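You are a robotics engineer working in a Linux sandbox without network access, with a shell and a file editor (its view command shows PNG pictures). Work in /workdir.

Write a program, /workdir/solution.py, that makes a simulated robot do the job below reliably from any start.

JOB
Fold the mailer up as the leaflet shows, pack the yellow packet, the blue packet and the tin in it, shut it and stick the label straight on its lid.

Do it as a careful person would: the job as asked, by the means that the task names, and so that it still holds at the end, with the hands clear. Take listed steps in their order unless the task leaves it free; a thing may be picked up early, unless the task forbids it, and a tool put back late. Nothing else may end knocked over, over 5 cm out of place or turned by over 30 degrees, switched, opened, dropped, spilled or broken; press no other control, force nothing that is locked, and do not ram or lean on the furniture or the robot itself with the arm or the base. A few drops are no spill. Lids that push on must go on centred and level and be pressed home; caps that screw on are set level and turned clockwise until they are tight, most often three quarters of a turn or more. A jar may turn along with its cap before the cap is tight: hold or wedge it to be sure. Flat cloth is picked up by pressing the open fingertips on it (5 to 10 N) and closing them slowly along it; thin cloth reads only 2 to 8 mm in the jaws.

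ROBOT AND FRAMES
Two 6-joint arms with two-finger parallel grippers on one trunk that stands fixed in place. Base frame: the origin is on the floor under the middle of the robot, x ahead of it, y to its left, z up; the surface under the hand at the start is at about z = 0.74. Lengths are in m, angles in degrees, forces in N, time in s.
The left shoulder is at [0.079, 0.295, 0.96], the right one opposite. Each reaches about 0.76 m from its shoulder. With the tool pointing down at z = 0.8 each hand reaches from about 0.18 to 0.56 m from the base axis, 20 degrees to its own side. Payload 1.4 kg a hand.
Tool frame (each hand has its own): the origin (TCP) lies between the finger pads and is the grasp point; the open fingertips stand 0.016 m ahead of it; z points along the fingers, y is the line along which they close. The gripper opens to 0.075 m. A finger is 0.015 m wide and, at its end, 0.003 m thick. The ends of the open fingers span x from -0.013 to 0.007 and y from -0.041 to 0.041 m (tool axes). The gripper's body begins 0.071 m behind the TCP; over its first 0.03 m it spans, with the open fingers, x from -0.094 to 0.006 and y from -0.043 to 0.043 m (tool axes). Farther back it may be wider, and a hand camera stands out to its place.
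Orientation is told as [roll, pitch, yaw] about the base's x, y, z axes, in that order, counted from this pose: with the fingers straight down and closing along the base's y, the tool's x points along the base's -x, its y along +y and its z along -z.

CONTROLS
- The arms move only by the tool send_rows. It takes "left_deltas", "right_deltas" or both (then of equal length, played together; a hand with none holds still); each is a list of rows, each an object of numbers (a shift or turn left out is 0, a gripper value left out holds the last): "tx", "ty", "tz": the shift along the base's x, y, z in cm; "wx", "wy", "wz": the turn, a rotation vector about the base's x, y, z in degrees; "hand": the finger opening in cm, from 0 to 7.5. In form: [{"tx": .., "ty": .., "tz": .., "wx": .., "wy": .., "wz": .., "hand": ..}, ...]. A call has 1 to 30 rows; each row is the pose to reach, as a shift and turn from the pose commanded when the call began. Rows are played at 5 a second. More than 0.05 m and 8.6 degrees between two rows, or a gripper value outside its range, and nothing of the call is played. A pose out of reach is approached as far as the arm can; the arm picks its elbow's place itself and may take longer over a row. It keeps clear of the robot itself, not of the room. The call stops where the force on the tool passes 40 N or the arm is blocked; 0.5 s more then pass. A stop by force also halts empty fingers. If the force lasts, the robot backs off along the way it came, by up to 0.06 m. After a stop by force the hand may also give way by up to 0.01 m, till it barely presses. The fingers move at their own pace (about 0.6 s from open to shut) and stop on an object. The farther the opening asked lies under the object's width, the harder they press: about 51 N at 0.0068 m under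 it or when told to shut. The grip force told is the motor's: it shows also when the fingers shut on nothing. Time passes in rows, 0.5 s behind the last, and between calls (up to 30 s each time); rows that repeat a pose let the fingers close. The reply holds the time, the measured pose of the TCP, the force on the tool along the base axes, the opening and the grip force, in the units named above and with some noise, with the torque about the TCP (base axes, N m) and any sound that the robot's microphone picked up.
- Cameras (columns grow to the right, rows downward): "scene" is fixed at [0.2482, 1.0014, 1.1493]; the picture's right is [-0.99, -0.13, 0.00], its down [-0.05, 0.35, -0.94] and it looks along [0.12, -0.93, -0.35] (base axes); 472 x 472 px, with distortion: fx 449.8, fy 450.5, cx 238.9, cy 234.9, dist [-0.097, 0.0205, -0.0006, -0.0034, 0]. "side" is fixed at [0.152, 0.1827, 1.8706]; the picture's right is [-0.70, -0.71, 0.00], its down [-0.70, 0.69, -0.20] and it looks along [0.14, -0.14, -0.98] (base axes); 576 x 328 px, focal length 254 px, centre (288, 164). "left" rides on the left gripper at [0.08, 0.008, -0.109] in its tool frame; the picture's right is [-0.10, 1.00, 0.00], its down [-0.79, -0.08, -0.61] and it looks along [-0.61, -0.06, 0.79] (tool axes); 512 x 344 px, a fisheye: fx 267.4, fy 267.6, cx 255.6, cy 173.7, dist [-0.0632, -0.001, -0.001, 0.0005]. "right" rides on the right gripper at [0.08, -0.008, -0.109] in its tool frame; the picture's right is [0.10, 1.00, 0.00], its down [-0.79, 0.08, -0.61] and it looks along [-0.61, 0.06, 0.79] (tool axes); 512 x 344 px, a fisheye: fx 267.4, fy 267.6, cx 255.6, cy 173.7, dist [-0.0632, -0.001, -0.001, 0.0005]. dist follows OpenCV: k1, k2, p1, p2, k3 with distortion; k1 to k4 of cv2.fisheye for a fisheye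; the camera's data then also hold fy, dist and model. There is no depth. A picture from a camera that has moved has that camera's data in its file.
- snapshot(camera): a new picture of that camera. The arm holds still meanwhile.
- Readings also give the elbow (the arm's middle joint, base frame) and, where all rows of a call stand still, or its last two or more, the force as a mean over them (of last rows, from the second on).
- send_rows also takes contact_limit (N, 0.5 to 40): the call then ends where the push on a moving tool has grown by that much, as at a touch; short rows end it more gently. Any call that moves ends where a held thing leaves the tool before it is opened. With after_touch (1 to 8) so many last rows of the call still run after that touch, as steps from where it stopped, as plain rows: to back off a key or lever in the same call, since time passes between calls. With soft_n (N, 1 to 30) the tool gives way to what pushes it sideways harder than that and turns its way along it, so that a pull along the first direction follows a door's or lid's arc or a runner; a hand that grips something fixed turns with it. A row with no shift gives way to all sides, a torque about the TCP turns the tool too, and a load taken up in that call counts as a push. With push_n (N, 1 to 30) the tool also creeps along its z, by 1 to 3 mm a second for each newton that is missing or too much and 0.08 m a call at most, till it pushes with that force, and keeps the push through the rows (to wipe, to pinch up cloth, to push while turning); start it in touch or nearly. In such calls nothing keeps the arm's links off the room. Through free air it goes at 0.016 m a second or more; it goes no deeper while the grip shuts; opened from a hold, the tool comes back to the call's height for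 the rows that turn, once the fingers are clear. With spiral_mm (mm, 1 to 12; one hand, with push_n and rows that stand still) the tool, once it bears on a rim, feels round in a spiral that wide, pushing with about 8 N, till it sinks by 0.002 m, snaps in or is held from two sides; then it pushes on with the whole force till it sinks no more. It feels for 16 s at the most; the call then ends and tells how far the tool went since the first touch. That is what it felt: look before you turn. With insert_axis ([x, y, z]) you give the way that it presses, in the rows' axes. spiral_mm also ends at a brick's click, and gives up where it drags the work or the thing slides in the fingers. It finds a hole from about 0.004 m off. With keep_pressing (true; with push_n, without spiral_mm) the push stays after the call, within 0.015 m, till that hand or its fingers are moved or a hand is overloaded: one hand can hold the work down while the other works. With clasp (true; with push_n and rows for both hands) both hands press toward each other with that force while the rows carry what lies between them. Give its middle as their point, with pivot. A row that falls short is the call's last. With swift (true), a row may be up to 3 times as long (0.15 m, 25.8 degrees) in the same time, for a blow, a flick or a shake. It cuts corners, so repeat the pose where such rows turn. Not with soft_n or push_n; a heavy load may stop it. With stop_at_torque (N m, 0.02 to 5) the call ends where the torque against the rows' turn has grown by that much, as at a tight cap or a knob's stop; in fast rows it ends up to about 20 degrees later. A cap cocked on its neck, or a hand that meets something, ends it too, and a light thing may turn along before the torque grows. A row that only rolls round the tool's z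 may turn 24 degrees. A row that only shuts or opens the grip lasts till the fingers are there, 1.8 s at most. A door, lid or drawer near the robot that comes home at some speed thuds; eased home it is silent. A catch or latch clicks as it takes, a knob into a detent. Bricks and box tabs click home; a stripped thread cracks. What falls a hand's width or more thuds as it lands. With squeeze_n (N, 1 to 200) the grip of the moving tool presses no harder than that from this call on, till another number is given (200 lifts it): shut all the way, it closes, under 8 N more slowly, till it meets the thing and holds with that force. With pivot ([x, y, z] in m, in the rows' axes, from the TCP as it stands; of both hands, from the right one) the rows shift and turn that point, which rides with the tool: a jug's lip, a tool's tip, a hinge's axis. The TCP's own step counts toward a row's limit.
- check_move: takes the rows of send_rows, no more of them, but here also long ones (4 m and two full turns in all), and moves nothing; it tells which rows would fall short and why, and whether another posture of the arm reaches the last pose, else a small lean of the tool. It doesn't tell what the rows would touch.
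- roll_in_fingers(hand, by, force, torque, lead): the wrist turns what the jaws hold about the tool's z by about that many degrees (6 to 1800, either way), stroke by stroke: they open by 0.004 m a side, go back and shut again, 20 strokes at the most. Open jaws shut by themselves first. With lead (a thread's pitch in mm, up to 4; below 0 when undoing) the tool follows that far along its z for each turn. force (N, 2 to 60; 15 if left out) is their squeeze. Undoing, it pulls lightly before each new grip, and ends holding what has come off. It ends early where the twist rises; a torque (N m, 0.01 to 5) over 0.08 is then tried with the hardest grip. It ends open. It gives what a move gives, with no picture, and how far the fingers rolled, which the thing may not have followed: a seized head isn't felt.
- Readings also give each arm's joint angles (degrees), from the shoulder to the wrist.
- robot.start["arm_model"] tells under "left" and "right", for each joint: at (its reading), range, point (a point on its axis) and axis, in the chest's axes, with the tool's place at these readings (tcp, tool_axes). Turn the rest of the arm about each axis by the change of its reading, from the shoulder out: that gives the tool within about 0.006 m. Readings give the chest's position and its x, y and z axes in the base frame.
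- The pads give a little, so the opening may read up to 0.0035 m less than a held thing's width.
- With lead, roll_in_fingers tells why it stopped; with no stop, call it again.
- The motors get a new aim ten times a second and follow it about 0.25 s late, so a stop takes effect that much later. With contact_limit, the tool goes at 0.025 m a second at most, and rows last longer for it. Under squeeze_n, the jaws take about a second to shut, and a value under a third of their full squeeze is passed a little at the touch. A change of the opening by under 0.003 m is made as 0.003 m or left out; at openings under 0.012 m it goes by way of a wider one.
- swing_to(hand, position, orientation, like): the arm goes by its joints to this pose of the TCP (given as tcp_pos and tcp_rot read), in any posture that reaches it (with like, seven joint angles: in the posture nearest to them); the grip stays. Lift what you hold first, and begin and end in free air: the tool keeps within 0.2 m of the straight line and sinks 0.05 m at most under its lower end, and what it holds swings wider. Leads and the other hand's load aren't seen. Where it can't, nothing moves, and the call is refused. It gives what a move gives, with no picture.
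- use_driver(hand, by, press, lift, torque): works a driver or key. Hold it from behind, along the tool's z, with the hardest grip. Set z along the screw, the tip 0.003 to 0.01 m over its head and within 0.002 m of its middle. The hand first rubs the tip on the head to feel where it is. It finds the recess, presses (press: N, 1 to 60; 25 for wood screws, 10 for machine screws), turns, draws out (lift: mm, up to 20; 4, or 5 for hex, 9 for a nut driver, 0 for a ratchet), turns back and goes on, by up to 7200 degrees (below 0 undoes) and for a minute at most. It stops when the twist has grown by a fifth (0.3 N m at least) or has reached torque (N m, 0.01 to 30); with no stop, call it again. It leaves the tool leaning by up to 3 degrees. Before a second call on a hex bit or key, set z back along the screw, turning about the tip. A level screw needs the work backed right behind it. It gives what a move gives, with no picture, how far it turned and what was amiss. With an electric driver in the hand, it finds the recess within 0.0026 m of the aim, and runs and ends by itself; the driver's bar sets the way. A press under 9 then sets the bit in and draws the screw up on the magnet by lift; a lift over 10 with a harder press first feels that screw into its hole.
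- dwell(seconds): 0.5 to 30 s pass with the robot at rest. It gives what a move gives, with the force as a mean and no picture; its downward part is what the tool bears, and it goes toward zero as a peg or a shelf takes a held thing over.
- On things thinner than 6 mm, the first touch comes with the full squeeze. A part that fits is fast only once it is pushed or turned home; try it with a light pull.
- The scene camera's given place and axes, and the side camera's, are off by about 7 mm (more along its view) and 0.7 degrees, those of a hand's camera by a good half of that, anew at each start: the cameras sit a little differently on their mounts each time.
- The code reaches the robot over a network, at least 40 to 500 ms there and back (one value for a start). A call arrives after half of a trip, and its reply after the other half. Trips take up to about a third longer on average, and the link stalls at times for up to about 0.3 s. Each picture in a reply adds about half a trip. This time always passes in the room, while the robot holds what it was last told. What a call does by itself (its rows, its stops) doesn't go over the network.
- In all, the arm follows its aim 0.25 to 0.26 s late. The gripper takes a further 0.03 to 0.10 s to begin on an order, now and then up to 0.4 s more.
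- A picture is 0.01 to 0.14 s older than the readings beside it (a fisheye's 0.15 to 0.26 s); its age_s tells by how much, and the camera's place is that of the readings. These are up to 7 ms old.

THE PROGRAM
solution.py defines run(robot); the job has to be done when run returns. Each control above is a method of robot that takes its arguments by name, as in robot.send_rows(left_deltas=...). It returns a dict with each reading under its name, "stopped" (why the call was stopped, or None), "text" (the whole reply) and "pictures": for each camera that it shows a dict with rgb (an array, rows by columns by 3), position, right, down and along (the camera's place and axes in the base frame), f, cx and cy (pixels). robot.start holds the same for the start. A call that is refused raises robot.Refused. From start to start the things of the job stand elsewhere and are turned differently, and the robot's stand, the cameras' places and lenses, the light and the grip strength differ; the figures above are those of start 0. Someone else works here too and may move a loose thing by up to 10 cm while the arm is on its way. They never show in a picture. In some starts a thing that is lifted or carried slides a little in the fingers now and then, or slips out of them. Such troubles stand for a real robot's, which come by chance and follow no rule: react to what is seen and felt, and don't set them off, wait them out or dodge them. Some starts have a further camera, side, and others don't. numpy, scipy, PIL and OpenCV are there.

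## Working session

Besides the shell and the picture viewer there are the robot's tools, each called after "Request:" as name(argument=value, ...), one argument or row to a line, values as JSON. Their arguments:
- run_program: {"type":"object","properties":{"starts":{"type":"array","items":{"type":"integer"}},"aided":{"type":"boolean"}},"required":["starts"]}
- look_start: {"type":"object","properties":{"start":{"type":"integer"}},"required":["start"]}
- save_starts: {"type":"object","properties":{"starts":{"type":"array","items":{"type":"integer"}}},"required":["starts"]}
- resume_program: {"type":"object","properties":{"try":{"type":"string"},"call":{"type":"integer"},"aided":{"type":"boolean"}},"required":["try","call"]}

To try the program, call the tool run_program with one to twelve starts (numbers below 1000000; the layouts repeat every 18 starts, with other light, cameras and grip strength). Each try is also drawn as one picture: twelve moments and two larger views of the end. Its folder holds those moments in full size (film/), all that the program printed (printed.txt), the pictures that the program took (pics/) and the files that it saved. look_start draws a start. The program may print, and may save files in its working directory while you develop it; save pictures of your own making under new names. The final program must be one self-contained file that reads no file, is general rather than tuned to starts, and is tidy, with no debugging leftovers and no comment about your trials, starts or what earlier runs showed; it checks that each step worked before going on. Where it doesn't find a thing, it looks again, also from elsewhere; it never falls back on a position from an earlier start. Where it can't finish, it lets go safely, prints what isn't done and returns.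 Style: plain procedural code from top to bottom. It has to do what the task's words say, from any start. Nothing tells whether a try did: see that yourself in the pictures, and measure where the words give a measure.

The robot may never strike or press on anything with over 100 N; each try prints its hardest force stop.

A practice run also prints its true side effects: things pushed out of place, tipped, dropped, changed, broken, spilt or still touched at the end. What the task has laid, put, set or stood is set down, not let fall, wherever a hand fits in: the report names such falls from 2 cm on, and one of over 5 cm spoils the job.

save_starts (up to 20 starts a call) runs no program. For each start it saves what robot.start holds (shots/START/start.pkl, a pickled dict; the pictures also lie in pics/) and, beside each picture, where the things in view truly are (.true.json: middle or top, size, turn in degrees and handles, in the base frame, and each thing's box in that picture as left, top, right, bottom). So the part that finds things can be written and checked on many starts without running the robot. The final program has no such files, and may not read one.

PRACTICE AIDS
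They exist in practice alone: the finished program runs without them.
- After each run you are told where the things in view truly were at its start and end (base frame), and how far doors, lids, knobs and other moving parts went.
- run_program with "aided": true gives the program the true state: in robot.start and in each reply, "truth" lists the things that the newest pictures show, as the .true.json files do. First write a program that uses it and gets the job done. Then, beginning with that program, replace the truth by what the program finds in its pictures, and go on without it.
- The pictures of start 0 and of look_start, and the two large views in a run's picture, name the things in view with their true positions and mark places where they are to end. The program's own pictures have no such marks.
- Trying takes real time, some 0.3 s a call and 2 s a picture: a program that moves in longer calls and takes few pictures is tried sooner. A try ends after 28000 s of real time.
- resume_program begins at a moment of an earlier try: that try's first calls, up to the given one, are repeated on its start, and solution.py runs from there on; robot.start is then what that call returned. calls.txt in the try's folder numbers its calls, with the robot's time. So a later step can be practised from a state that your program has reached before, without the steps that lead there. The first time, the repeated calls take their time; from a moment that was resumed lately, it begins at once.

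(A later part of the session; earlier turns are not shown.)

```bash
cd /workdir; cat src/a_base.py; cat tmp/exp_full.py; cat tools/build.py
```

```text
"""Fold a roll-end mailer, pack it, shut it and label it with two arms."""
import re
from itertools import product

import cv2
import numpy as np
from scipy.ndimage import map_coordinates
from scipy.optimize import least_squares
from scipy.spatial.transform import Rotation

HANDS = ("left", "right")
SIDE = {"left": -1, "right": 1}
OTHER = {"left": "right", "right": "left"}
TABLE = 0.74
UP = np.array([0.0, 0.0, 1.0])
OPEN = 75
S = {}  # everything that the program knows about the robot and the scene


class Failed(Exception):
    """A step could not be done."""


# ---------------------------------------------------------------- geometry

def sind(a):
    return np.sin(np.radians(a))


def cosd(a):
    return np.cos(np.radians(a))


def wrap(a):
    return (a + 180) % 360 - 180


def unit(v):
    v = np.asarray(v, float)
    return v / np.linalg.norm(v)


def cross(a, b):
    return np.array([a[1] * b[2] - a[2] * b[1], a[2] * b[0] - a[0] * b[2], a[0] * b[1] - a[1] * b[0]])


def rot(v):
    return cv2.Rodrigues(np.asarray(v, float))[0]


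def rotvec(R):
    return Rotation.from_matrix(R).as_rotvec()


def turn(axis, degrees):
    return rot(np.asarray(axis, float) * np.radians(degrees))


def pose(R=np.eye(3), p=(0, 0, 0)):
    T = np.eye(4)
    T[:3, :3], T[:3, 3] = R, p
    return T


def inv(T):
    return pose(T[:3, :3].T, -T[:3, :3].T @ T[:3, 3])


def apply(T, P):
    return np.asarray(P, float) @ T[:3, :3].T + T[:3, 3]


def nudge(x):
    return pose(rot(x[:3]), x[3:6])


def shifted(T, d):
    return pose(T[:3, :3], T[:3, 3] + d)


def on_table(x, y, yaw):
    return pose(turn(UP, yaw), (x, y, TABLE))


def flat(T):
    return np.array([T[0, 3], T[1, 3], np.degrees(np.arctan2(T[1, 0], T[0, 0]))])


def axes(z, x):
    """The rotation whose third axis is z and whose first lies nearest to x."""
    z = unit(z)
    x = unit(np.asarray(x, float) - z * (np.asarray(x, float) @ z))
    return np.stack([x, cross(z, x), z], 1)


def lean(heading, tilt, roll=0):
    """A tool that points down, tilted toward the heading; unrolled, its camera is on the underside."""
    return turn(UP, heading) @ turn((0, 1, 0), -tilt) @ np.diag([-1.0, 1, -1]) @ turn(UP, roll)


def tool(point, R, tip=(0, 0, 16)):
    """The pose with rotation R that has a point of the tool at the given point (both in mm)."""
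    return pose(R, (np.asarray(point, float) - R @ tip) / 1000)


def between(A, B, s):
    return pose(rot(rotvec(B[:3, :3] @ A[:3, :3].T) * s) @ A[:3, :3], A[:3, 3] + (B[:3, 3] - A[:3, 3]) * s)


def gap(A, B):
    """Distance (m) and angle (degrees) between two poses."""
    c = (np.trace(B[:3, :3] @ A[:3, :3].T) - 1) / 2
    return np.linalg.norm(B[:3, 3] - A[:3, 3]), np.degrees(np.arccos(np.clip(c, -1, 1)))


# ---------------------------------------------------------------- arm kinematics

LIMITS = np.radians([[-148, 173], [-88, 118], [2, 175], [-88, 88], [2, 178], [-118, 118]])
UPPER, FORE, WRIST, BEND = 0.264, 0.2522, 0.074, np.radians(-13.76)
TCP = np.array([0.044, 0, 0.1663])


def shoulder(hand):
    return np.array([0.06, -0.3 * SIDE[hand], 0.96])


def chain(hand, q):
    """Shoulder, elbow, wrist and hand joint, the axis of the last but one joint, and the tool's pose."""
    sg = SIDE[hand]
    out = np.array([np.cos(q[0]), sg * np.sin(q[0]), 0])
    lean = np.array([q[1], q[1] + q[2] + BEND, q[1] + q[2] + q[3], q[1] + q[2] + q[3] - np.pi / 2])
    d = np.outer(np.sin(lean), out) + np.outer(np.cos(lean), UP)
    points = shoulder(hand) + np.cumsum([0.02 * out, UPPER * d[0], FORE * d[1], WRIST * d[2]], 0)
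    R = rot(-sg * d[3] * (q[4] - np.pi / 2)) @ np.stack([-d[3], cross(UP, out), d[2]], 1) @ rot(UP * sg * q[5])
    return points, d[3], pose(R, points[3] + R @ TCP)


def fk(hand, q):
    return chain(hand, q)[2]


def jacobian(hand, q, point):
    """Rows: how each joint moves a point that rides with the tool (first three) and turns the tool."""
    points, swing, T = chain(hand, q)
    sg = SIDE[hand]
    level = np.array([-sg * np.sin(q[0]), np.cos(q[0]), 0])
    spins = np.array([sg * UP, level, level, level, -sg * swing, sg * T[:3, 2]])
    return np.c_[np.cross(spins, point - np.vstack([shoulder(hand), points, points[3]])), spins]


def ik(hand, T):
    """Joint angles for a tool pose, and the degrees left to the nearest limit."""
    sg, R = SIDE[hand], T[:3, :3]
    w = T[:3, 3] - R @ TCP - shoulder(hand)
    heading = np.arctan2(w[1], w[0])
    out = np.array([np.cos(heading), np.sin(heading), 0])
    left = cross(UP, out)
    lean = np.arctan2(R[:, 2] @ out, R[2, 2]) % (2 * np.pi)
    u = np.sin(lean) * out + np.cos(lean) * UP
    a = np.sin(lean) * UP - np.cos(lean) * out
    swing = np.arctan2(R[:, 2] @ left, R[:, 2] @ u)
    roll = np.arctan2(R[:, 0] @ (np.cos(swing) * left - np.sin(swing) * u), -R[:, 0] @ a)
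    w = w - WRIST * u - 0.02 * out
    c = (w @ w - UPPER ** 2 - FORE ** 2) / (2 * UPPER * FORE)
    knee = np.arccos(np.clip(c, -1, 1))
    first = np.arctan2(w @ out, w[2]) - np.arctan2(FORE * np.sin(knee), UPPER + FORE * np.cos(knee))
    q = np.array([sg * heading, first, knee - BEND, lean - first - knee + BEND, np.pi / 2 - sg * swing, sg * roll])
    stretch = knee - 0.3 if c < 1 else 0.7 - c
    return q, np.degrees(min((q - LIMITS[:, 0]).min(), (LIMITS[:, 1] - q).min(), stretch))


BALLS = np.array([(-12, 0, -22, 22), (-20, 0, -72, 44), (-66, 0, -72, 44), (-44, 0, -140, 36), (30, 0, -117, 18), (82, 0, -116, 28)]) / 1000


def balls(hand, T):
    """Centres and radii of balls that cover the hand and its arm."""
    (base, elbow, wrist, joint), swing, _ = chain(hand, ik(hand, T)[0])
    arm = np.vstack([np.linspace(elbow, wrist, 5), joint, joint + 0.06 * swing])
    return np.vstack([apply(T, BALLS[:, :3]), arm]), np.r_[BALLS[:, 3], [0.04] * len(arm)]


def from_block(points, middle, half):
    return np.linalg.norm(np.maximum(abs(points - middle) - half, 0), axis=1)


def can_reach(hand, T, margin=8):
    """Whether the pose is within the joints' range and clear of the robot's stand, the table and the label feeder."""
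    if spare(hand, T) < margin:
        return False
    centres, radii = balls(hand, T)
    stand = from_block(centres, (0, 0, 0.865), (0.145, 0.45, 0.03)) - 0.025
    feeder = from_block(apply(inv(S["feeder"]), centres), (0, 0.038, -0.04), (0.06, 0.059, 0.04)) - 0.002
    stand = np.minimum(stand, from_block(centres, shoulder(hand) - 0.04 * UP, (0, 0, 0.04)) - 0.065)
    return min((stand - radii).min(), (feeder - radii).min(), (centres[:, 2] - TABLE - radii)[1:].min() - 0.008) > 0


def apart(left, right):
    (a, r), (b, s) = balls("left", left), balls("right", right)
    return (np.linalg.norm(a[:, None] - b, axis=2) - r[:, None] - s).min()


def radial(hand, point):
    """Distance and heading of a point from the hand's shoulder."""
    x, y = np.asarray(point)[:2] - shoulder(hand)[:2]
    return np.hypot(x, y), np.degrees(np.arctan2(y, x))


# ---------------------------------------------------------------- moving

STIFFNESS = np.array([80.0, 80, 80, 10, 10, 10])  # N m per radian
LAG = np.radians([0.2, 0.33, 0.25, 0.25, 0.28, 0.18])  # by which friction keeps each joint behind its aim


def read_pose(hand):
    reply = S["reply"]
    R = Rotation.from_euler("xyz", reply[hand + "_tcp_rot"], degrees=True).as_matrix()
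    return pose(R @ np.diag([-1.0, 1, -1]), reply[hand + "_tcp_pos"])


def true_pose(hand, T=None):
    """The tool's pose with the calibrated joint offsets taken into account."""
    return fk(hand, ik(hand, read_pose(hand) if T is None else T)[0] + S["offset"][hand])


def spare(hand, T):
    q, margin = ik(hand, T)
    q = q - S["offset"][hand]
    return min(margin + 3, np.degrees(min((q - LIMITS[:, 0]).min(), (LIMITS[:, 1] - q).min())))


def force(hand):
    return np.array(S["reply"].get(hand + "_mean force", S["reply"][hand + "_ft_force"]))


def width(hand):
    return S["reply"][hand + "_grip_width"] * 1000


def start_up(robot):
    S.clear()
    S.update(robot=robot, reply=robot.start, white={}, clicks=0, angles={}, goods={}, feeder=np.eye(4))
    S["offset"] = {h: np.zeros(6) for h in HANDS}
    S["mount"] = {h: np.zeros(6) for h in HANDS}
    S["slack"] = {h: np.zeros(6) for h in HANDS}
    S["push"] = {h: np.zeros(3) for h in HANDS}
    S["tip"] = {h: np.array([0, 0, 0.016]) for h in HANDS}
    S["grip"] = {h: OPEN for h in HANDS}
    S["sent"] = {h: read_pose(h) for h in HANDS}
    S["aim"] = dict(S["sent"])
    for name, picture in robot.start["pictures"].items():
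        S["white"][name] = white_point(picture["rgb"])


def send(commands, options):
    """Play commanded poses and finger openings as rows. Gives the row at which they ended early, else 0."""
    calls = {}
    for hand, poses in commands.items():
        base, rows = S["sent"][hand], []
        for T, opening in poses:
            values = [*((T[:3, 3] - base[:3, 3]) * 100), *np.degrees(rotvec(T[:3, :3] @ base[:3, :3].T)), opening / 10]
            rows.append(dict(zip(("tx", "ty", "tz", "wx", "wy", "wz", "hand"), map(float, values))))
        calls[hand + "_deltas"] = rows
    reply = S["reply"] = S["robot"].send_rows(**calls, **options)
    S["clicks"] += len(re.findall("click", "".join(re.findall("heard:.*", reply["text"]))))
    short = {hand: text for hand in HANDS for key, text in reply.items() if key.startswith(hand + " hand out of reach")}
    ended = reply["stopped"] or "".join(short.values())
    row = int(re.search(r"row (\d+)", ended + " row 1")[1]) if ended else 0
    if ended: print("#DBG stop", list(short), ended)  #DBG
    for hand in HANDS:
        if reply["stopped"] or hand in short:
            S["sent"][hand], S["aim"][hand], S["push"][hand] = read_pose(hand), true_pose(hand), np.zeros(3)
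        elif hand in commands:
            S["sent"][hand] = commands[hand][row - 1][0]
            S["aim"][hand] = true_pose(hand) if row else S["aim"][hand]
    return row


def command(hand, T, push):
    """The pose to ask for so that the tool comes to T and presses there with the force `push`."""
    q = ik(hand, T)[0]
    bend = jacobian(hand, q, apply(T, S["tip"][hand]))[:, :3] @ push / STIFFNESS
    return fk(hand, q - S["offset"][hand] + LAG * S["slack"][hand] + bend)


def move(paths, grips=None, step=0.035, twist=7.0, rest=2, patience=8, **options):
    """Lead the hands side by side through their waypoints: a true tool pose, or (pose, force to press with[, opening])."""
    S["grip"].update(grips or {})
    resting = {hand: [(S["aim"][hand], S["push"][hand])] for hand in HANDS}
    rows = {hand: [(S["aim"][hand], S["push"][hand], S["grip"][hand])] for hand in paths}
    for i in range(max(map(len, paths.values()))):
        legs, count = {}, 1
        for hand, path in paths.items():
            end = path[min(i, len(path) - 1)]
            end = end if isinstance(end, tuple) else (end, np.zeros(3))
            A, f, v, B, g, w = legs[hand] = (*rows[hand][-1], *end, rows[hand][-1][2])[:6]
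            d, a = gap(A, B)
            far, round_ = gap(command(hand, A, f), command(hand, B, g))
            count = max(count, int(np.ceil(max(d / step, a / twist, far / 0.04, round_ / 7.2, np.linalg.norm(g - f) / 3, abs(w - v) / 9) - 1e-3)))
        for hand, (A, f, v, B, g, w) in legs.items():
            rows[hand] += [(between(A, B, s), f + (g - f) * s, v + (w - v) * s) for s in np.arange(1, count + 1) / count]
    commands = {}
    dbg_rows(rows)  #DBG
    for hand, poses in rows.items():
        before, commands[hand] = ik(hand, poses[0][0])[0], []
        for T, push, opening in poses[1:]:
            q = ik(hand, T)[0]
            S["slack"][hand] = np.clip(S["slack"][hand] + (q - before) / (0.5 * LAG), -1, 1)
            commands[hand].append((command(hand, T, push), opening))
            before = q
        commands[hand] += commands[hand][-1:] * rest
        S["aim"][hand], S["push"][hand], S["grip"][hand] = poses[-1]
    for i in range(0, len(commands[hand]), 30):
        row = send({h: c[i:i + 30] for h, c in commands.items()}, options)
        stop = S["reply"]["stopped"]
        if row and (stop or i + row < len(rows[hand]) - 1):
            patience -= 3 if stop and "left the tool" not in stop else 1
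            if patience < 0:
                raise Failed("an arm cannot go on: " + (stop or "its way is out of reach"))
            remaining = {h: poses[min(i + row + (not stop), len(poses) - 1):] for h, poses in rows.items()}
            return move(resting | remaining, {h: poses[0][2] for h, poses in remaining.items()}, step, twist, rest, patience, **options)
        if row:
            return


def go(hand, path, grip=None, **options):
    path = path if isinstance(path, list) else [path]
    move({hand: path}, None if grip is None else {hand: grip}, **options)


def joint_path(hand, A, B):
    """Poses on the way from A to B when all joints turn evenly."""
    a, b = ik(hand, A)[0], ik(hand, B)[0]
    count = int(np.degrees(abs(b - a).max()) / 5) + 1
    return [fk(hand, a + (b - a) * (i + 1) / count) for i in range(count)]


# ---------------------------------------------------------------- cameras

def nominal_mount(hand):
    sg = SIDE[hand]
    return pose(axes((-0.609, 0.0597 * sg, 0.791), (0.0975 * sg, 0.9952, 0)), (0.08, -0.008 * sg, -0.1093))


def white_point(rgb):
    pixels = rgb[::3, ::3].reshape(-1, 3).astype(float) + 1
    tint = pixels / pixels.mean(1, keepdims=True)
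    grey = (np.ptp(tint, axis=1) < 0.25) & (pixels.mean(1) > 70)
    return np.median(tint[grey], 0) if grey.sum() > 100 else np.ones(3)


def view_of(name, picture):
    """A picture with its colours balanced and its camera's best known pose."""
    view = dict(picture, name=name)
    view["pose"] = pose(axes(picture["along"], picture["right"]), picture["position"])
    if name in HANDS:
        view["joints"] = ik(name, view["pose"] @ inv(nominal_mount(name)))[0]
        view["pose"] = camera_pose(name, view["joints"], S["offset"][name], S["mount"][name])
    colour = cv2.GaussianBlur(picture["rgb"].astype(np.float32), (0, 0), 0.7) / S["white"][name].astype(np.float32)
    view["light"] = colour.mean(2)
    view["tint"] = colour / (view["light"][..., None] + 6)
    red, green, blue = view["tint"].transpose(2, 0, 1)
    view["pink"] = red - green - 2.5 * np.maximum(green - blue - 0.08, 0)
    return view


def camera_pose(hand, q, offset, mount):
    return fk(hand, q + offset) @ nominal_mount(hand) @ nudge(mount)


def look(name):
    return view_of(name, S["robot"].snapshot(camera=name)["pictures"][name])


def project(view, P, T=None):
    """Pixels of base-frame points; T stands in for the camera's pose."""
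    T = view["pose"] if T is None else T
    x, y, z = np.moveaxis((np.asarray(P) - T[:3, 3]) @ T[:3, :3], -1, 0)
    if view.get("model") == "fisheye":
        r = np.hypot(x, y) + 1e-12
        t = np.minimum(np.arctan2(r, z), 1.7)
        scale = t * np.polyval([*view["dist"][::-1], 1], t * t) / r
        u, v = x * scale, y * scale
    else:
        u, v = np.clip(x / np.maximum(z, 1e-6), -1.5, 1.5), np.clip(y / np.maximum(z, 1e-6), -1.5, 1.5)
        if "dist" in view:
            k1, k2, p1, p2, k3 = view["dist"]
            r2 = u * u + v * v
            scale = np.polyval([k3, k2, k1, 1], r2)
            u, v = u * scale + 2 * p1 * u * v + p2 * (r2 + 2 * u * u), v * scale + p1 * (r2 + 2 * v * v) + 2 * p2 * u * v
    return np.stack([view["f"] * u + view["cx"], view.get("fy", view["f"]) * v + view["cy"]], -1)


def sample(image, pixels, outside=0.0):
    return map_coordinates(image, [pixels[..., 1], pixels[..., 0]], order=1, cval=outside)
def stages():
    fold_front(); checkpoint('front')
    fold_back(); checkpoint('back')
    face_robot(); checkpoint('held')
    fold_sides(); checkpoint('sides')
    pack(); checkpoint('packed')
    fold_flaps(); checkpoint('flaps')
    shut(); checkpoint('shut')
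    label_mailer()
def run(robot):
    start_up(Counter(robot)); S['truth']=robot.start.get('truth'); t0=tbox()
    def job():
        calibrate(); S['tcorr']=S['box']@inv(t0); print('tcorr',flat(inv(t0)@S['box']),'t',S['reply']['clock']); checkpoint('cal')
        set_out(); print('work',S['work'],S['edge'])
        clear_goods(); checkpoint('clear')
        turn_blank(); S['tcorr']=S['box']@inv(tbox()); S['subst']=1; checkpoint('turned')
        stages()
    guarded(job)
#!/usr/bin/env python3
"""build.py [ckpt.pkl] : src/[a-z]_*.py + dbg + exp.py -> solution.py"""
import sys,glob,base64,zlib,pickle
s=''.join(open(f).read() for f in sorted(glob.glob('/workdir/src/?_*.py')))+open('/workdir/src/dbg.py').read()
if len(sys.argv)>1:
    b=open(sys.argv[1],'rb').read(); s+=f'\nCKPT={base64.b64encode(zlib.compress(b))!r}\n'; print('resume at call',pickle.loads(b)['calls'])
s+='\n'+open('/workdir/exp.py').read()
open('/workdir/solution.py','w').write(s); compile(s,'solution.py','exec')
```

```bash
cd /workdir; cat src/b_blank.py src/c_model.py src/c_see.py
```

```text
# ---------------------------------------------------------------- the flat blank

CARD = 0.0027
HALF_OUTLINE = [
    (10, -126), (87.3, -126), (87.3, -124), (113, -123), (137.5, -108), (137.5, -55.5), (164, -55.5), (164, -52),
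    (170.5, -51), (241.5, -48), (241.5, -37), (244, -36), (244, -19), (241.5, -18), (241.5, 18), (244, 19), (244, 36),
    (241.5, 37), (241.5, 48), (170.5, 51), (164, 52), (164, 55.5), (137.5, 55.5), (137.5, 108), (113, 123), (87.3, 124),
    (82, 128), (95, 133), (110, 141), (125, 153), (138, 166), (143.5, 175), (143.5, 202), (80, 224), (79.3, 231),
    (75, 232), (75, 278), (72, 287), (65, 294.5), (55, 297.5)]
OUTLINE = np.array(HALF_OUTLINE + [(-x, y) for x, y in HALF_OUTLINE[::-1]]) / 1000


def plane(middle, reach, cell, height=0.0):
    """A square grid of points at a height over the table."""
    steps = np.arange(-reach, reach, cell)
    return np.stack(np.meshgrid(middle[0] + steps, middle[1] + steps, [TABLE + height], indexing="ij"), -1)[:, :, 0]


def match(evidence, grid, patches, yaws):
    """The place where a pattern of weighted polygons suits the evidence on the grid best, and how well (1 at most)."""
    cell = grid[1, 0, 0] - grid[0, 0, 0]
    half, best = int(np.linalg.norm(patches[0][0], axis=1).max() / cell) + 1, (None, -np.inf)
    for yaw in yaws:
        pattern = np.zeros((2 * half + 1,) * 2, np.float32)
        for outline, weight in patches:
            corners = outline @ turn(UP, yaw)[:2, :2].T / cell + half
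            cv2.fillPoly(pattern, [np.round(corners[:, ::-1] * 16).astype(np.int32)], weight, shift=4)
        scores = cv2.matchTemplate(evidence.astype(np.float32), pattern, cv2.TM_CCORR) / abs(pattern).sum()
        i, j = np.unravel_index(scores.argmax(), scores.shape)
        if scores[i, j] > best[1]:
            best = on_table(*grid[i + half, j + half, :2], yaw), scores[i, j]
    return best


def along_edges(polygon, spacing):
    """Points along an anticlockwise polygon, with the direction of the edge at each."""
    points, directions = [], []
    for a, b in zip(polygon, np.roll(polygon, -1, 0)):
        count = int(np.linalg.norm(b - a) / spacing)
        points += [a + (b - a) * (i + 0.5) / count for i in range(count)]
        directions += [unit(b - a)] * count
    return np.array(points), np.array(directions)


def search_blank(views):
    """The flat blank's rough pose, and how well the pictures agree with it."""
    grid, evidence = plane((0.45, 0.03), 0.62, 0.005), 0
    for view in views:
        pixels = project(view, grid)
        lit = sample(view["light"], pixels) > 0.5 * np.percentile(view["light"], 70)
        evidence = evidence + np.clip((sample(view["pink"], pixels) - 0.17) * 12, -1, 1) * lit
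    surround = (OUTLINE - (0, 0.05)) * 1.14 + (0, 0.05)
    return match(np.clip(evidence, -1, 1), grid, [(surround, -0.7), (OUTLINE, 1)], range(0, 360, 4))


def pink_edges(view, pixels, normals, reach):
    """How far along each normal the picture turns from pink to plain, and whether it does."""
    steps = np.arange(-reach - 3, reach + 3.1, 0.5)
    probe = pixels[:, None] + normals[:, None] * steps[:, None]
    pink, light = sample(view["pink"], probe, np.nan), sample(view["light"], probe)
    drop = np.nan_to_num(pink[:, 4:-8] - pink[:, 8:-4])
    drop *= (light[:, 12:] > 0.7 * light[:, :-12]) & (pink[:, :-12] > 0.2) & (pink[:, 12:] < 0.17) & (light[:, :-12] > 35)
    rows, j = np.arange(len(drop)), np.clip(drop.argmax(1), 1, drop.shape[1] - 2)
    before, peak, after = drop[rows, j - 1], drop[rows, j], drop[rows, j + 1]
    fine = np.clip(0.5 * (before - after) / np.minimum(before - 2 * peak + after, -1e-6), -1, 1)
    return steps[6:-6][j] + 0.5 * fine, peak > 0.08


def image_normals(view, points, tangents, outward, T=None):
    pixels = project(view, points, T)
    t = project(view, points + tangents * 1e-3, T) - pixels
    normals = t[:, ::-1] * [1, -1] / (np.linalg.norm(t, axis=1, keepdims=True) + 1e-9)
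    flip = ((project(view, points + outward * 1e-3, T) - pixels) * normals).sum(1) < 0
    normals[flip] *= -1
    return pixels, normals


def fit_blank(view, blank):
    """The camera's pose in the blank's frame from the outline, with its weight matrix; None if it does not fit."""
    points, tangents = along_edges(OUTLINE, 0.004)
    keep = (abs(points[:, 0]) > 0.011) | (points[:, 1] > 0)
    points = np.c_[points, np.full(len(points), CARD / 2)][keep]
    tangents = np.c_[tangents, np.zeros(len(tangents))][keep]
    T = inv(blank) @ view["pose"]
    for reach in (24, 16, 10, 6, 4, 3):
        pixels, normals = image_normals(view, points, tangents, np.cross(tangents, UP), T)
        offsets, good = pink_edges(view, pixels, normals, reach)
        if good.sum() < 100:
            return None
        target = (pixels + normals * offsets[:, None])[good]

        def misfit(x):
            errors = ((project(view, points[good], T @ nudge(x)) - target) * normals[good]).sum(1)
            return np.r_[errors, x[3:] * 50]

        fit = least_squares(misfit, np.zeros(6), loss="soft_l1", f_scale=reach / 6, x_scale=0.01, max_nfev=8)
        T = T @ nudge(fit.x)
    if np.median(abs(fit.fun)) > 0.55:
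        return None
    spread = np.linalg.inv(fit.jac.T @ fit.jac) * 1.0 ** 2 + np.diag([0.002] * 3 + [0.0006] * 3) ** 2
    return T, np.linalg.cholesky(np.linalg.inv(spread)).T


# ---------------------------------------------------------------- calibration of the arms on the blank

def solve_calibration(shots, blanks):
    """Joint offsets, camera mounts and the blank's poses that explain all shots; returns the last shot's misfit."""
    prior = np.tile(np.r_[np.radians([1.5, 1.5, 1.5, 3, 2, 3]), np.radians([0.4] * 3), [0.004] * 3], 2)

    def misfit(x):
        errors = [x[:24] / prior]
        for hand, q, T, weight, index in shots:
            arm = x[12 * HANDS.index(hand):][:12]
            D = inv(on_table(*x[24 + 3 * index:][:3]) @ T) @ camera_pose(hand, q, arm[:6], arm[6:])
            errors.append(weight @ np.r_[cv2.Rodrigues(D[:3, :3])[0].ravel(), D[:3, 3]])
        return np.concatenate(errors)

    start = np.concatenate([np.r_[S["offset"][h], S["mount"][h]] for h in HANDS] + [flat(b) for b in blanks])
    scale = np.r_[prior, [0.01, 0.01, 1] * len(blanks)]
    fit = least_squares(misfit, start, x_scale=scale, max_nfev=8)
    return fit.x, np.linalg.norm(fit.fun[-6:])


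def keep_calibration(x, blanks):
    for i, hand in enumerate(HANDS):
        S["aim"][hand] = fk(hand, ik(hand, S["aim"][hand])[0] - S["offset"][hand] + x[12 * i:12 * i + 6])
        S["offset"][hand], S["mount"][hand] = x[12 * i:12 * i + 6], x[12 * i + 6:12 * i + 12]
    blanks[:] = [on_table(*b) for b in x[24:].reshape(-1, 3)]
    S["box"] = blanks[-1]


def parked(hand):
    return pose(axes((0.25, 0, -1), (-1, 0, 0)), (0.3, -0.42 * SIDE[hand], 0.98))


def calibration_poses(hand, count):
    """Varied, reachable poses in free air from which the hand's camera sees the blank."""
    rng = np.random.default_rng(1)
    middle = apply(S["box"], (0, 0.05, 0))
    out = unit((middle - shoulder(hand)) * [1, 1, 0])
    found = []
    for _ in range(1500):
        z = turn(UP, rng.uniform(-100, 100)) @ out * np.tan(np.radians(rng.uniform(0, 50))) - UP
        R = axes(z, turn(UP, rng.uniform(-105, 105)) @ -out)
        sight = R @ unit((-0.4, 0, 0.9))
        if sight[2] > -0.6:
            continue
        camera = middle + sight * rng.uniform(0.22, 0.3) / sight[2] + np.r_[rng.uniform(-0.04, 0.04, 2), 0]
        T = pose(R, camera - R @ (0.08, 0, -0.109))
        q, margin = ik(hand, T)
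        lowest = apply(T, [(0, 0.04, 0.016), (0, -0.04, 0.016), (-0.094, 0, -0.06), (0.1, 0, -0.11)])
        if margin > 12 and lowest[:, 2].min() > TABLE + 0.11 and 0.22 < lowest[:, 0].min() and lowest[:, 0].max() < 0.57:
            if (lowest[:, 1] * SIDE[hand]).max() < 0.2:
                found.append((q, T))
    if len(found) < count:
        raise Failed("no place to look at the blank from")
    joints = np.array([q for q, _ in found]) * [2, 1.5, 1, 1, 1, 0.7]
    chosen = [int(np.linalg.norm(joints - joints.mean(0), axis=1).argmin())]
    while len(chosen) < count:
        chosen.append(int(np.linalg.norm(joints[:, None] - joints[chosen], axis=2).min(1).argmax()))
    order = chosen[:1]
    while len(order) < count:
        order.append(min(set(chosen) - set(order), key=lambda i: abs(joints[i] - joints[order[-1]]).max()))
    return [found[i][1] for i in order]


def glide_path(hand, T):
    """Through free air, by the joints, never lower than the lower end."""
    floor = min(S["aim"][hand][2, 3], T[2, 3])
    return [shifted(P, UP * max(0, floor - P[2, 3])) for P in joint_path(hand, S["aim"][hand], T)]


def glide(hand, T, grip=None):
    go(hand, glide_path(hand, T), grip, rest=4)


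def calibrate():
    """Find the blank, and learn from pictures of it how far each arm's readings are off."""
    move({h: joint_path(h, S["aim"][h], parked(h)) for h in HANDS}, {h: OPEN for h in HANDS})
    S["box"], share = search_blank([look("scene"), look("left"), look("right")])
    if share < 0.3:
        S["box"] = on_table(0.42, 0, -90)
    shots, blanks = [], []
    for hand in HANDS:
        for T in calibration_poses(hand, 8):
            glide(hand, T)
            view = look(hand)
            guess = S["box"]
            fit = fit_blank(view, guess) if any(s[0] == hand for s in shots) else None
            if fit is None:
                guess = search_blank([view])[0]
                fit = fit_blank(view, guess)
            if fit is None:
                print("#DBG no fit")
                continue
            blanks += [] if blanks else [guess]
            x, misfit = solve_calibration(shots + [(hand, view["joints"], *fit, len(blanks) - 1)], blanks)
            if misfit > 7:  # the blank has been moved
                blanks.append(on_table(*flat(view["pose"] @ inv(fit[0]))))
                x, misfit = solve_calibration(shots + [(hand, view["joints"], *fit, len(blanks) - 1)], blanks)
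            shots.append((hand, view["joints"], *fit, len(blanks) - 1))
            keep_calibration(x, blanks)
        glide(hand, parked(hand))
        if sum(s[0] == hand for s in shots) < 5:
            raise Failed("the blank was not seen well enough")


# ---------------------------------------------------------------- the mailer's panels

def both_ways(half):
    return half + [(-x, y) for x, y in half[::-1]]


def mailer_panels():
    """name: (parent, hinge's distance from the middle, way out from the hinge, outline), in mm on the flat blank."""
    panels = {
        "base": (None, 0, (0, 0), both_ways([(90.7, -54), (90.7, 54)])),
        "front": ("base", 54, (0, -1), both_ways([(10, -126), (87.3, -126), (87.3, -54)])),
        "back": ("base", 54, (0, 1), both_ways([(87.3, 54), (87.3, 127)])),
        "lid": ("back", 127, (0, 1), both_ways([(79.3, 127), (79.3, 231.6)])),
        "tuck": ("lid", 231.6, (0, 1), both_ways([(75, 231.6), (75, 278), (72, 287), (65, 294.5), (55, 297.5)]))}
    ear = [(87.3, 56), (137.5, 56), (137.5, 108), (113, 123), (87.3, 124)]
    sided = {
        "front ear": ("front", 87.3, [(x, -y) for x, y in ear[::-1]]),
        "back ear": ("back", 87.3, ear),
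        "wing": ("lid", 79.3, [(79.3, 128), (95, 133), (110, 141), (125, 153), (138, 166), (143.5, 175), (143.5, 202), (79.3, 224)]),
        "outer": ("base", 90.7, [(90.7, -55.5), (164, -55.5), (164, 55.5), (90.7, 55.5)]),
        "top": ("outer", 164, [(164, -52), (170.5, -51), (170.5, 51), (164, 52)]),
        "inner": ("top", 170.5, [(170.5, -51), (241.5, -48), (241.5, -37), (244, -36), (244, -19), (241.5, -18), (241.5, 18),
                                 (244, 19), (244, 36), (241.5, 37), (241.5, 48), (170.5, 51)])}
    for hand, sg in SIDE.items():
        for name, (parent, hinge, outline) in sided.items():
            parent = parent if parent in panels else f"{hand} {parent}"
            panels[f"{hand} {name}"] = (parent, hinge, (sg, 0), [(sg * x, y) for x, y in outline[::sg]])
    return panels


PANELS = mailer_panels()


def folded(angles):
    """For each panel, the pose that takes it from the flat blank to where these hinge angles put it."""
    frames = {None: np.eye(4)}
    for name, (parent, hinge, out, _) in PANELS.items():
        R = turn((out[1], -out[0], 0), angles.get(name, 0))
        point = np.array([out[0] * hinge / 1000, out[1] * hinge / 1000, CARD / 2])
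        frames[name] = frames[parent] @ pose(R, point - R @ point)
    return frames


# ---------------------------------------------------------------- seeing the mailer

def dense(outline):
    corners = np.c_[outline, np.zeros(len(outline))] / 1000
    return np.vstack([np.linspace(a, b, int(np.linalg.norm(b - a) / 0.006) + 1, endpoint=False) for a, b in zip(corners, np.roll(corners, -1, 0))])


LOOPS = [dense(panel[3]) for panel in PANELS.values()]
RIM = np.vstack(LOOPS)
RIM_STEP = np.vstack([np.roll(loop, -1, 0) - loop for loop in LOOPS])
RIM_PANEL = np.concatenate([np.full(len(loop), i) for i, loop in enumerate(LOOPS)])
HINGES = list(PANELS)[1:]


def panel_frames(state):
    """The panels' poses for a state: the mailer's x, y and yaw, then its hinges' angles."""
    frames = folded(dict(zip(HINGES, state[3:])))
    return on_table(*state[:3]) @ np.array([frames[name] for name in PANELS])


def placed(frames, panels, points):
    return np.einsum("nij,nj->ni", frames[panels, :3, :3], points) + frames[panels, :3, 3]


def silhouette(view, frames, T):
    """Where the mailer would show, and the rims of the panels' faces that are turned to the camera."""
    inner = ((T[:3, 3] - frames[:, :3, 3]) * frames[:, :3, 2]).sum(1) > CARD / 2
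    rim = RIM + np.outer(inner[RIM_PANEL], UP * CARD)
    pixels = project(view, placed(frames, RIM_PANEL, rim), T)
    mask = np.zeros(view["light"].shape, np.uint8)
    for i in range(len(LOOPS)):
        cv2.fillPoly(mask, [np.round(pixels[RIM_PANEL == i] * 16).astype(np.int32)], 1, shift=4)
    return mask, rim


def weigh(view):
    """Adds to a view how much each pixel speaks for card: not at all where an arm may hide it."""
    hidden = np.zeros(view["light"].shape, np.uint8)
    for hand in set(HANDS) - {view["name"]}:
        for centre, radius in zip(*balls(hand, true_pose(hand))):
            sight = centre - view["pose"][:3, 3]
            if unit(sight) @ view["pose"][:3, 2] > 0.1:
                cv2.circle(hidden, np.round(project(view, centre)).astype(int).tolist(), int(view["f"] * radius / np.linalg.norm(sight)), 1, -1)
    level = np.percentile(view["light"], 70)
    pink = np.clip((view["pink"] - 0.17) * 12, -1, 1)
    view["evidence"] = pink * np.where(pink > 0, view["light"] > 0.2 * level, (view["light"] > 0.55 * level) & (hidden == 0))
    view["hidden"] = hidden * (pink < 0)
    return view


def rough_fit(views, state, spread):
    """Climb to the state whose silhouettes cover the most card and the least else."""
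    def score(x):
        frames = panel_frames(x)
        covers = [(v["evidence"][silhouette(v, frames, v["pose"])[0] > 0].sum(), np.linalg.norm(v["pose"][:3, 3] - frames[0, :3, 3])) for v in views]
        return sum(cover * (max(far, 0.15) / v["f"]) ** 2 for v, (cover, far) in zip(views, covers)) - 2e-5 * (((x - state) / spread) ** 2).sum()

    best, top = state, score(state)
    for size in (1.5, 0.7, 0.3):
        for _ in range(4):
            before = top
            for step in np.diag(spread * size)[np.r_[True, True, True, spread[3:] > 6]]:
                for x in (best + step, best - step):
                    best, top = max((best, top), (x, score(x)), key=lambda pair: pair[1])
            if top == before:
                break
    return best


def outline_edges(view, frames, T, reach):
    """Points of the silhouette: panel, place on it, normal in the picture and the edge found along it; and how many were in sight."""
    mask, rim = silhouette(view, frames, T)
    points = rim + RIM_STEP / 2
    pixels = project(view, placed(frames, RIM_PANEL, points), T)
    along = project(view, placed(frames, RIM_PANEL, points + RIM_STEP / 2), T) - pixels
    normals = along[:, ::-1] * [1, -1] / (np.linalg.norm(along, axis=1, keepdims=True) + 1e-9)
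    ahead, behind = (sum(sample(mask, pixels + normals * d * sg, 1) for d in (1.6, 5)) for sg in (1, -1))
    normals[behind < ahead] *= -1
    keep = np.flatnonzero((np.minimum(ahead, behind) == 0) & (np.maximum(ahead, behind) > 0) & (sample(view["hidden"], pixels + 3 * normals, 1) == 0))
    offsets, found = pink_edges(view, pixels[keep], normals[keep], reach)
    in_sight = found | (abs(sample(view["evidence"], pixels[keep] + 3 * normals[keep]) * sample(view["evidence"], pixels[keep] - 3 * normals[keep])) > 0.3)
    keep = keep[found]
    return (RIM_PANEL[keep], points[keep], normals[keep], pixels[keep] + normals[keep] * offsets[found, None]), in_sight.sum()


def fine_fit(views, state, expected, spread):
    """Fit state and cameras to the pink edges. Gives the state, its uncertainty and the share of the outline that agrees."""
    loose = [[0.012] * 3 + [0.008] * 3 if v["name"] == "scene" else [0.003] * 3 + [0.001] * 3 for v in views]
    scale, count = np.r_[spread, np.ravel(loose)], len(state)
    x = np.r_[state - expected, np.zeros(6 * len(views))] / scale

    def unpack(x):
        values = x * scale
        return panel_frames(expected + values[:count]), [v["pose"] @ nudge(n) for v, n in zip(views, values[count:].reshape(-1, 6))]

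    def misfit(x):
        frames, poses = unpack(x)
        return np.concatenate([((project(v, placed(frames, panels, points), T) - target) * normals).sum(1)
                               for v, T, (panels, points, normals, target) in zip(views, poses, edges)])

    for reach in (20, 14, 9, 6, 4, 3):
        frames, poses = unpack(x)
        edges, in_sight = zip(*(outline_edges(v, frames, T, reach) for v, T in zip(views, poses)))
        errors = misfit(x)
        slopes = np.stack([(misfit(x + step) - errors) / 1e-3 for step in np.eye(len(x)) * 1e-3], 1)
        step = np.zeros(len(x))
        for _ in range(6):
            weights = 0.25 / (1 + ((errors + slopes @ step) / (reach / 4)) ** 2) ** 1.5
            stiffness = (slopes.T * weights) @ slopes + np.eye(len(x))
            step = -np.linalg.solve(stiffness, (slopes.T * weights) @ errors + x)
        x = x + step
    doubt = np.sqrt(np.diag(np.linalg.inv(stiffness))) * scale
    return expected + (x * scale)[:count], doubt[:count], (abs(errors + slopes @ step) < 1.5).sum() / (sum(in_sight) + 10)


def fit_mailer(views, box, angles, unsure):
    expected = np.r_[flat(box), [angles.get(name, 0) for name in HINGES]]
    spread = np.r_[0.02, 0.02, 8, [15 if name in unsure else 3 for name in HINGES]]
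    fit = fine_fit(views, expected, expected, spread)
    if fit[2] < 0.85:
        fit = max(fit, fine_fit(views, rough_fit(views, expected, spread), expected, spread), key=lambda f: f[2])
    return fit


def locate(*unsure, cameras=("left", "right", "scene")):
    """Take the mailer's place, and the angles of the hinges named, from new pictures."""
    views = [weigh(look(name)) for name in cameras]
    state, doubt, share = fit_mailer(views, S["box"], S["angles"], unsure)
    state, doubt, share = seen(views, unsure, state, doubt, share)  #DBG
    if share < 0.55 or doubt[:2].max() > 0.003:
        return False
    S["box"] = on_table(*state[:3])
    S["angles"].update({name: state[3 + HINGES.index(name)] for name in unsure})
    return True


def find_mailer(*unsure):
    locate(*unsure)


# ---------------------------------------------------------------- seeing the goods and the label

GOOD = np.array([116.0, 46, 16])
HUES = {"tin": 25, "yellow packet": 70, "blue packet": 223}
LABEL_HEIGHT = 0.075


def find_good(view, name):
    """The good's place, if the picture shows all of it lying flat."""
    cell = 0.0015
    grid = plane((0.5, 0.3), 0.45, cell, GOOD[2] / 2000)
    red, green, blue = view["tint"].transpose(2, 0, 1)
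    coloured = (abs(wrap(np.degrees(np.arctan2(green - blue, red - green)) - HUES[name])) < 13) & (np.hypot(green - blue, red - green) > 0.24)
    mask = (sample(coloured.astype(np.float32), project(view, grid)) > 0.5).astype(np.uint8)
    mask = cv2.morphologyEx(cv2.morphologyEx(mask, cv2.MORPH_CLOSE, np.ones((5, 5))), cv2.MORPH_OPEN, np.ones((2, 2)))
    for contour in cv2.findContours(mask, cv2.RETR_EXTERNAL, cv2.CHAIN_APPROX_SIMPLE)[0]:
        corners = grid[0, 0, :2] + (cv2.boxPoints(cv2.minAreaRect(contour))[:, ::-1] - 0.5) * cell
        short, long = sorted([corners[1] - corners[0], corners[2] - corners[1]], key=np.linalg.norm)
        place = on_table(*corners.mean(0), np.degrees(np.arctan2(long[1], long[0])))
        sight = apply(inv(place), view["pose"][:3, 3])
        extra = np.linalg.norm([long, short], axis=1) * 1000 - GOOD[:2] - GOOD[2] * abs(sight[:2] / sight[2])
        if -10 < extra.min() and extra.max() < 7:
            return place
    return None


def find_label(view):
    """The label's place on its feeder, if the picture shows it."""
    def rectangle(x, near, far):
        return np.array([(-x, near), (x, near), (x, far), (-x, far)]) / 1000

    patches = [(rectangle(58, -19, 95), -1), (rectangle(30, -19, 45), 2)]
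    middle, reach, cell, yaws = (0.42, -0.3), 0.42, 0.004, np.arange(0, 360, 6)
    for _ in range(2):
        grid = plane(middle, reach, cell, LABEL_HEIGHT)
        level = 0.6 * np.percentile(view["light"], 70)
        above_fingers = view["light"][:int(view["cy"])]
        evidence = np.clip(3 * np.log((sample(above_fingers, project(view, grid), level) + 1) / level), -1, 1)
        place, share = match(evidence, grid, patches, yaws)
        middle, reach, cell, yaws = place[:2, 3], 0.13, 0.0008, flat(place)[2] + np.arange(-7, 7.1, 0.5)
    return shifted(place, UP * LABEL_HEIGHT) if share > 0.75 else None
```

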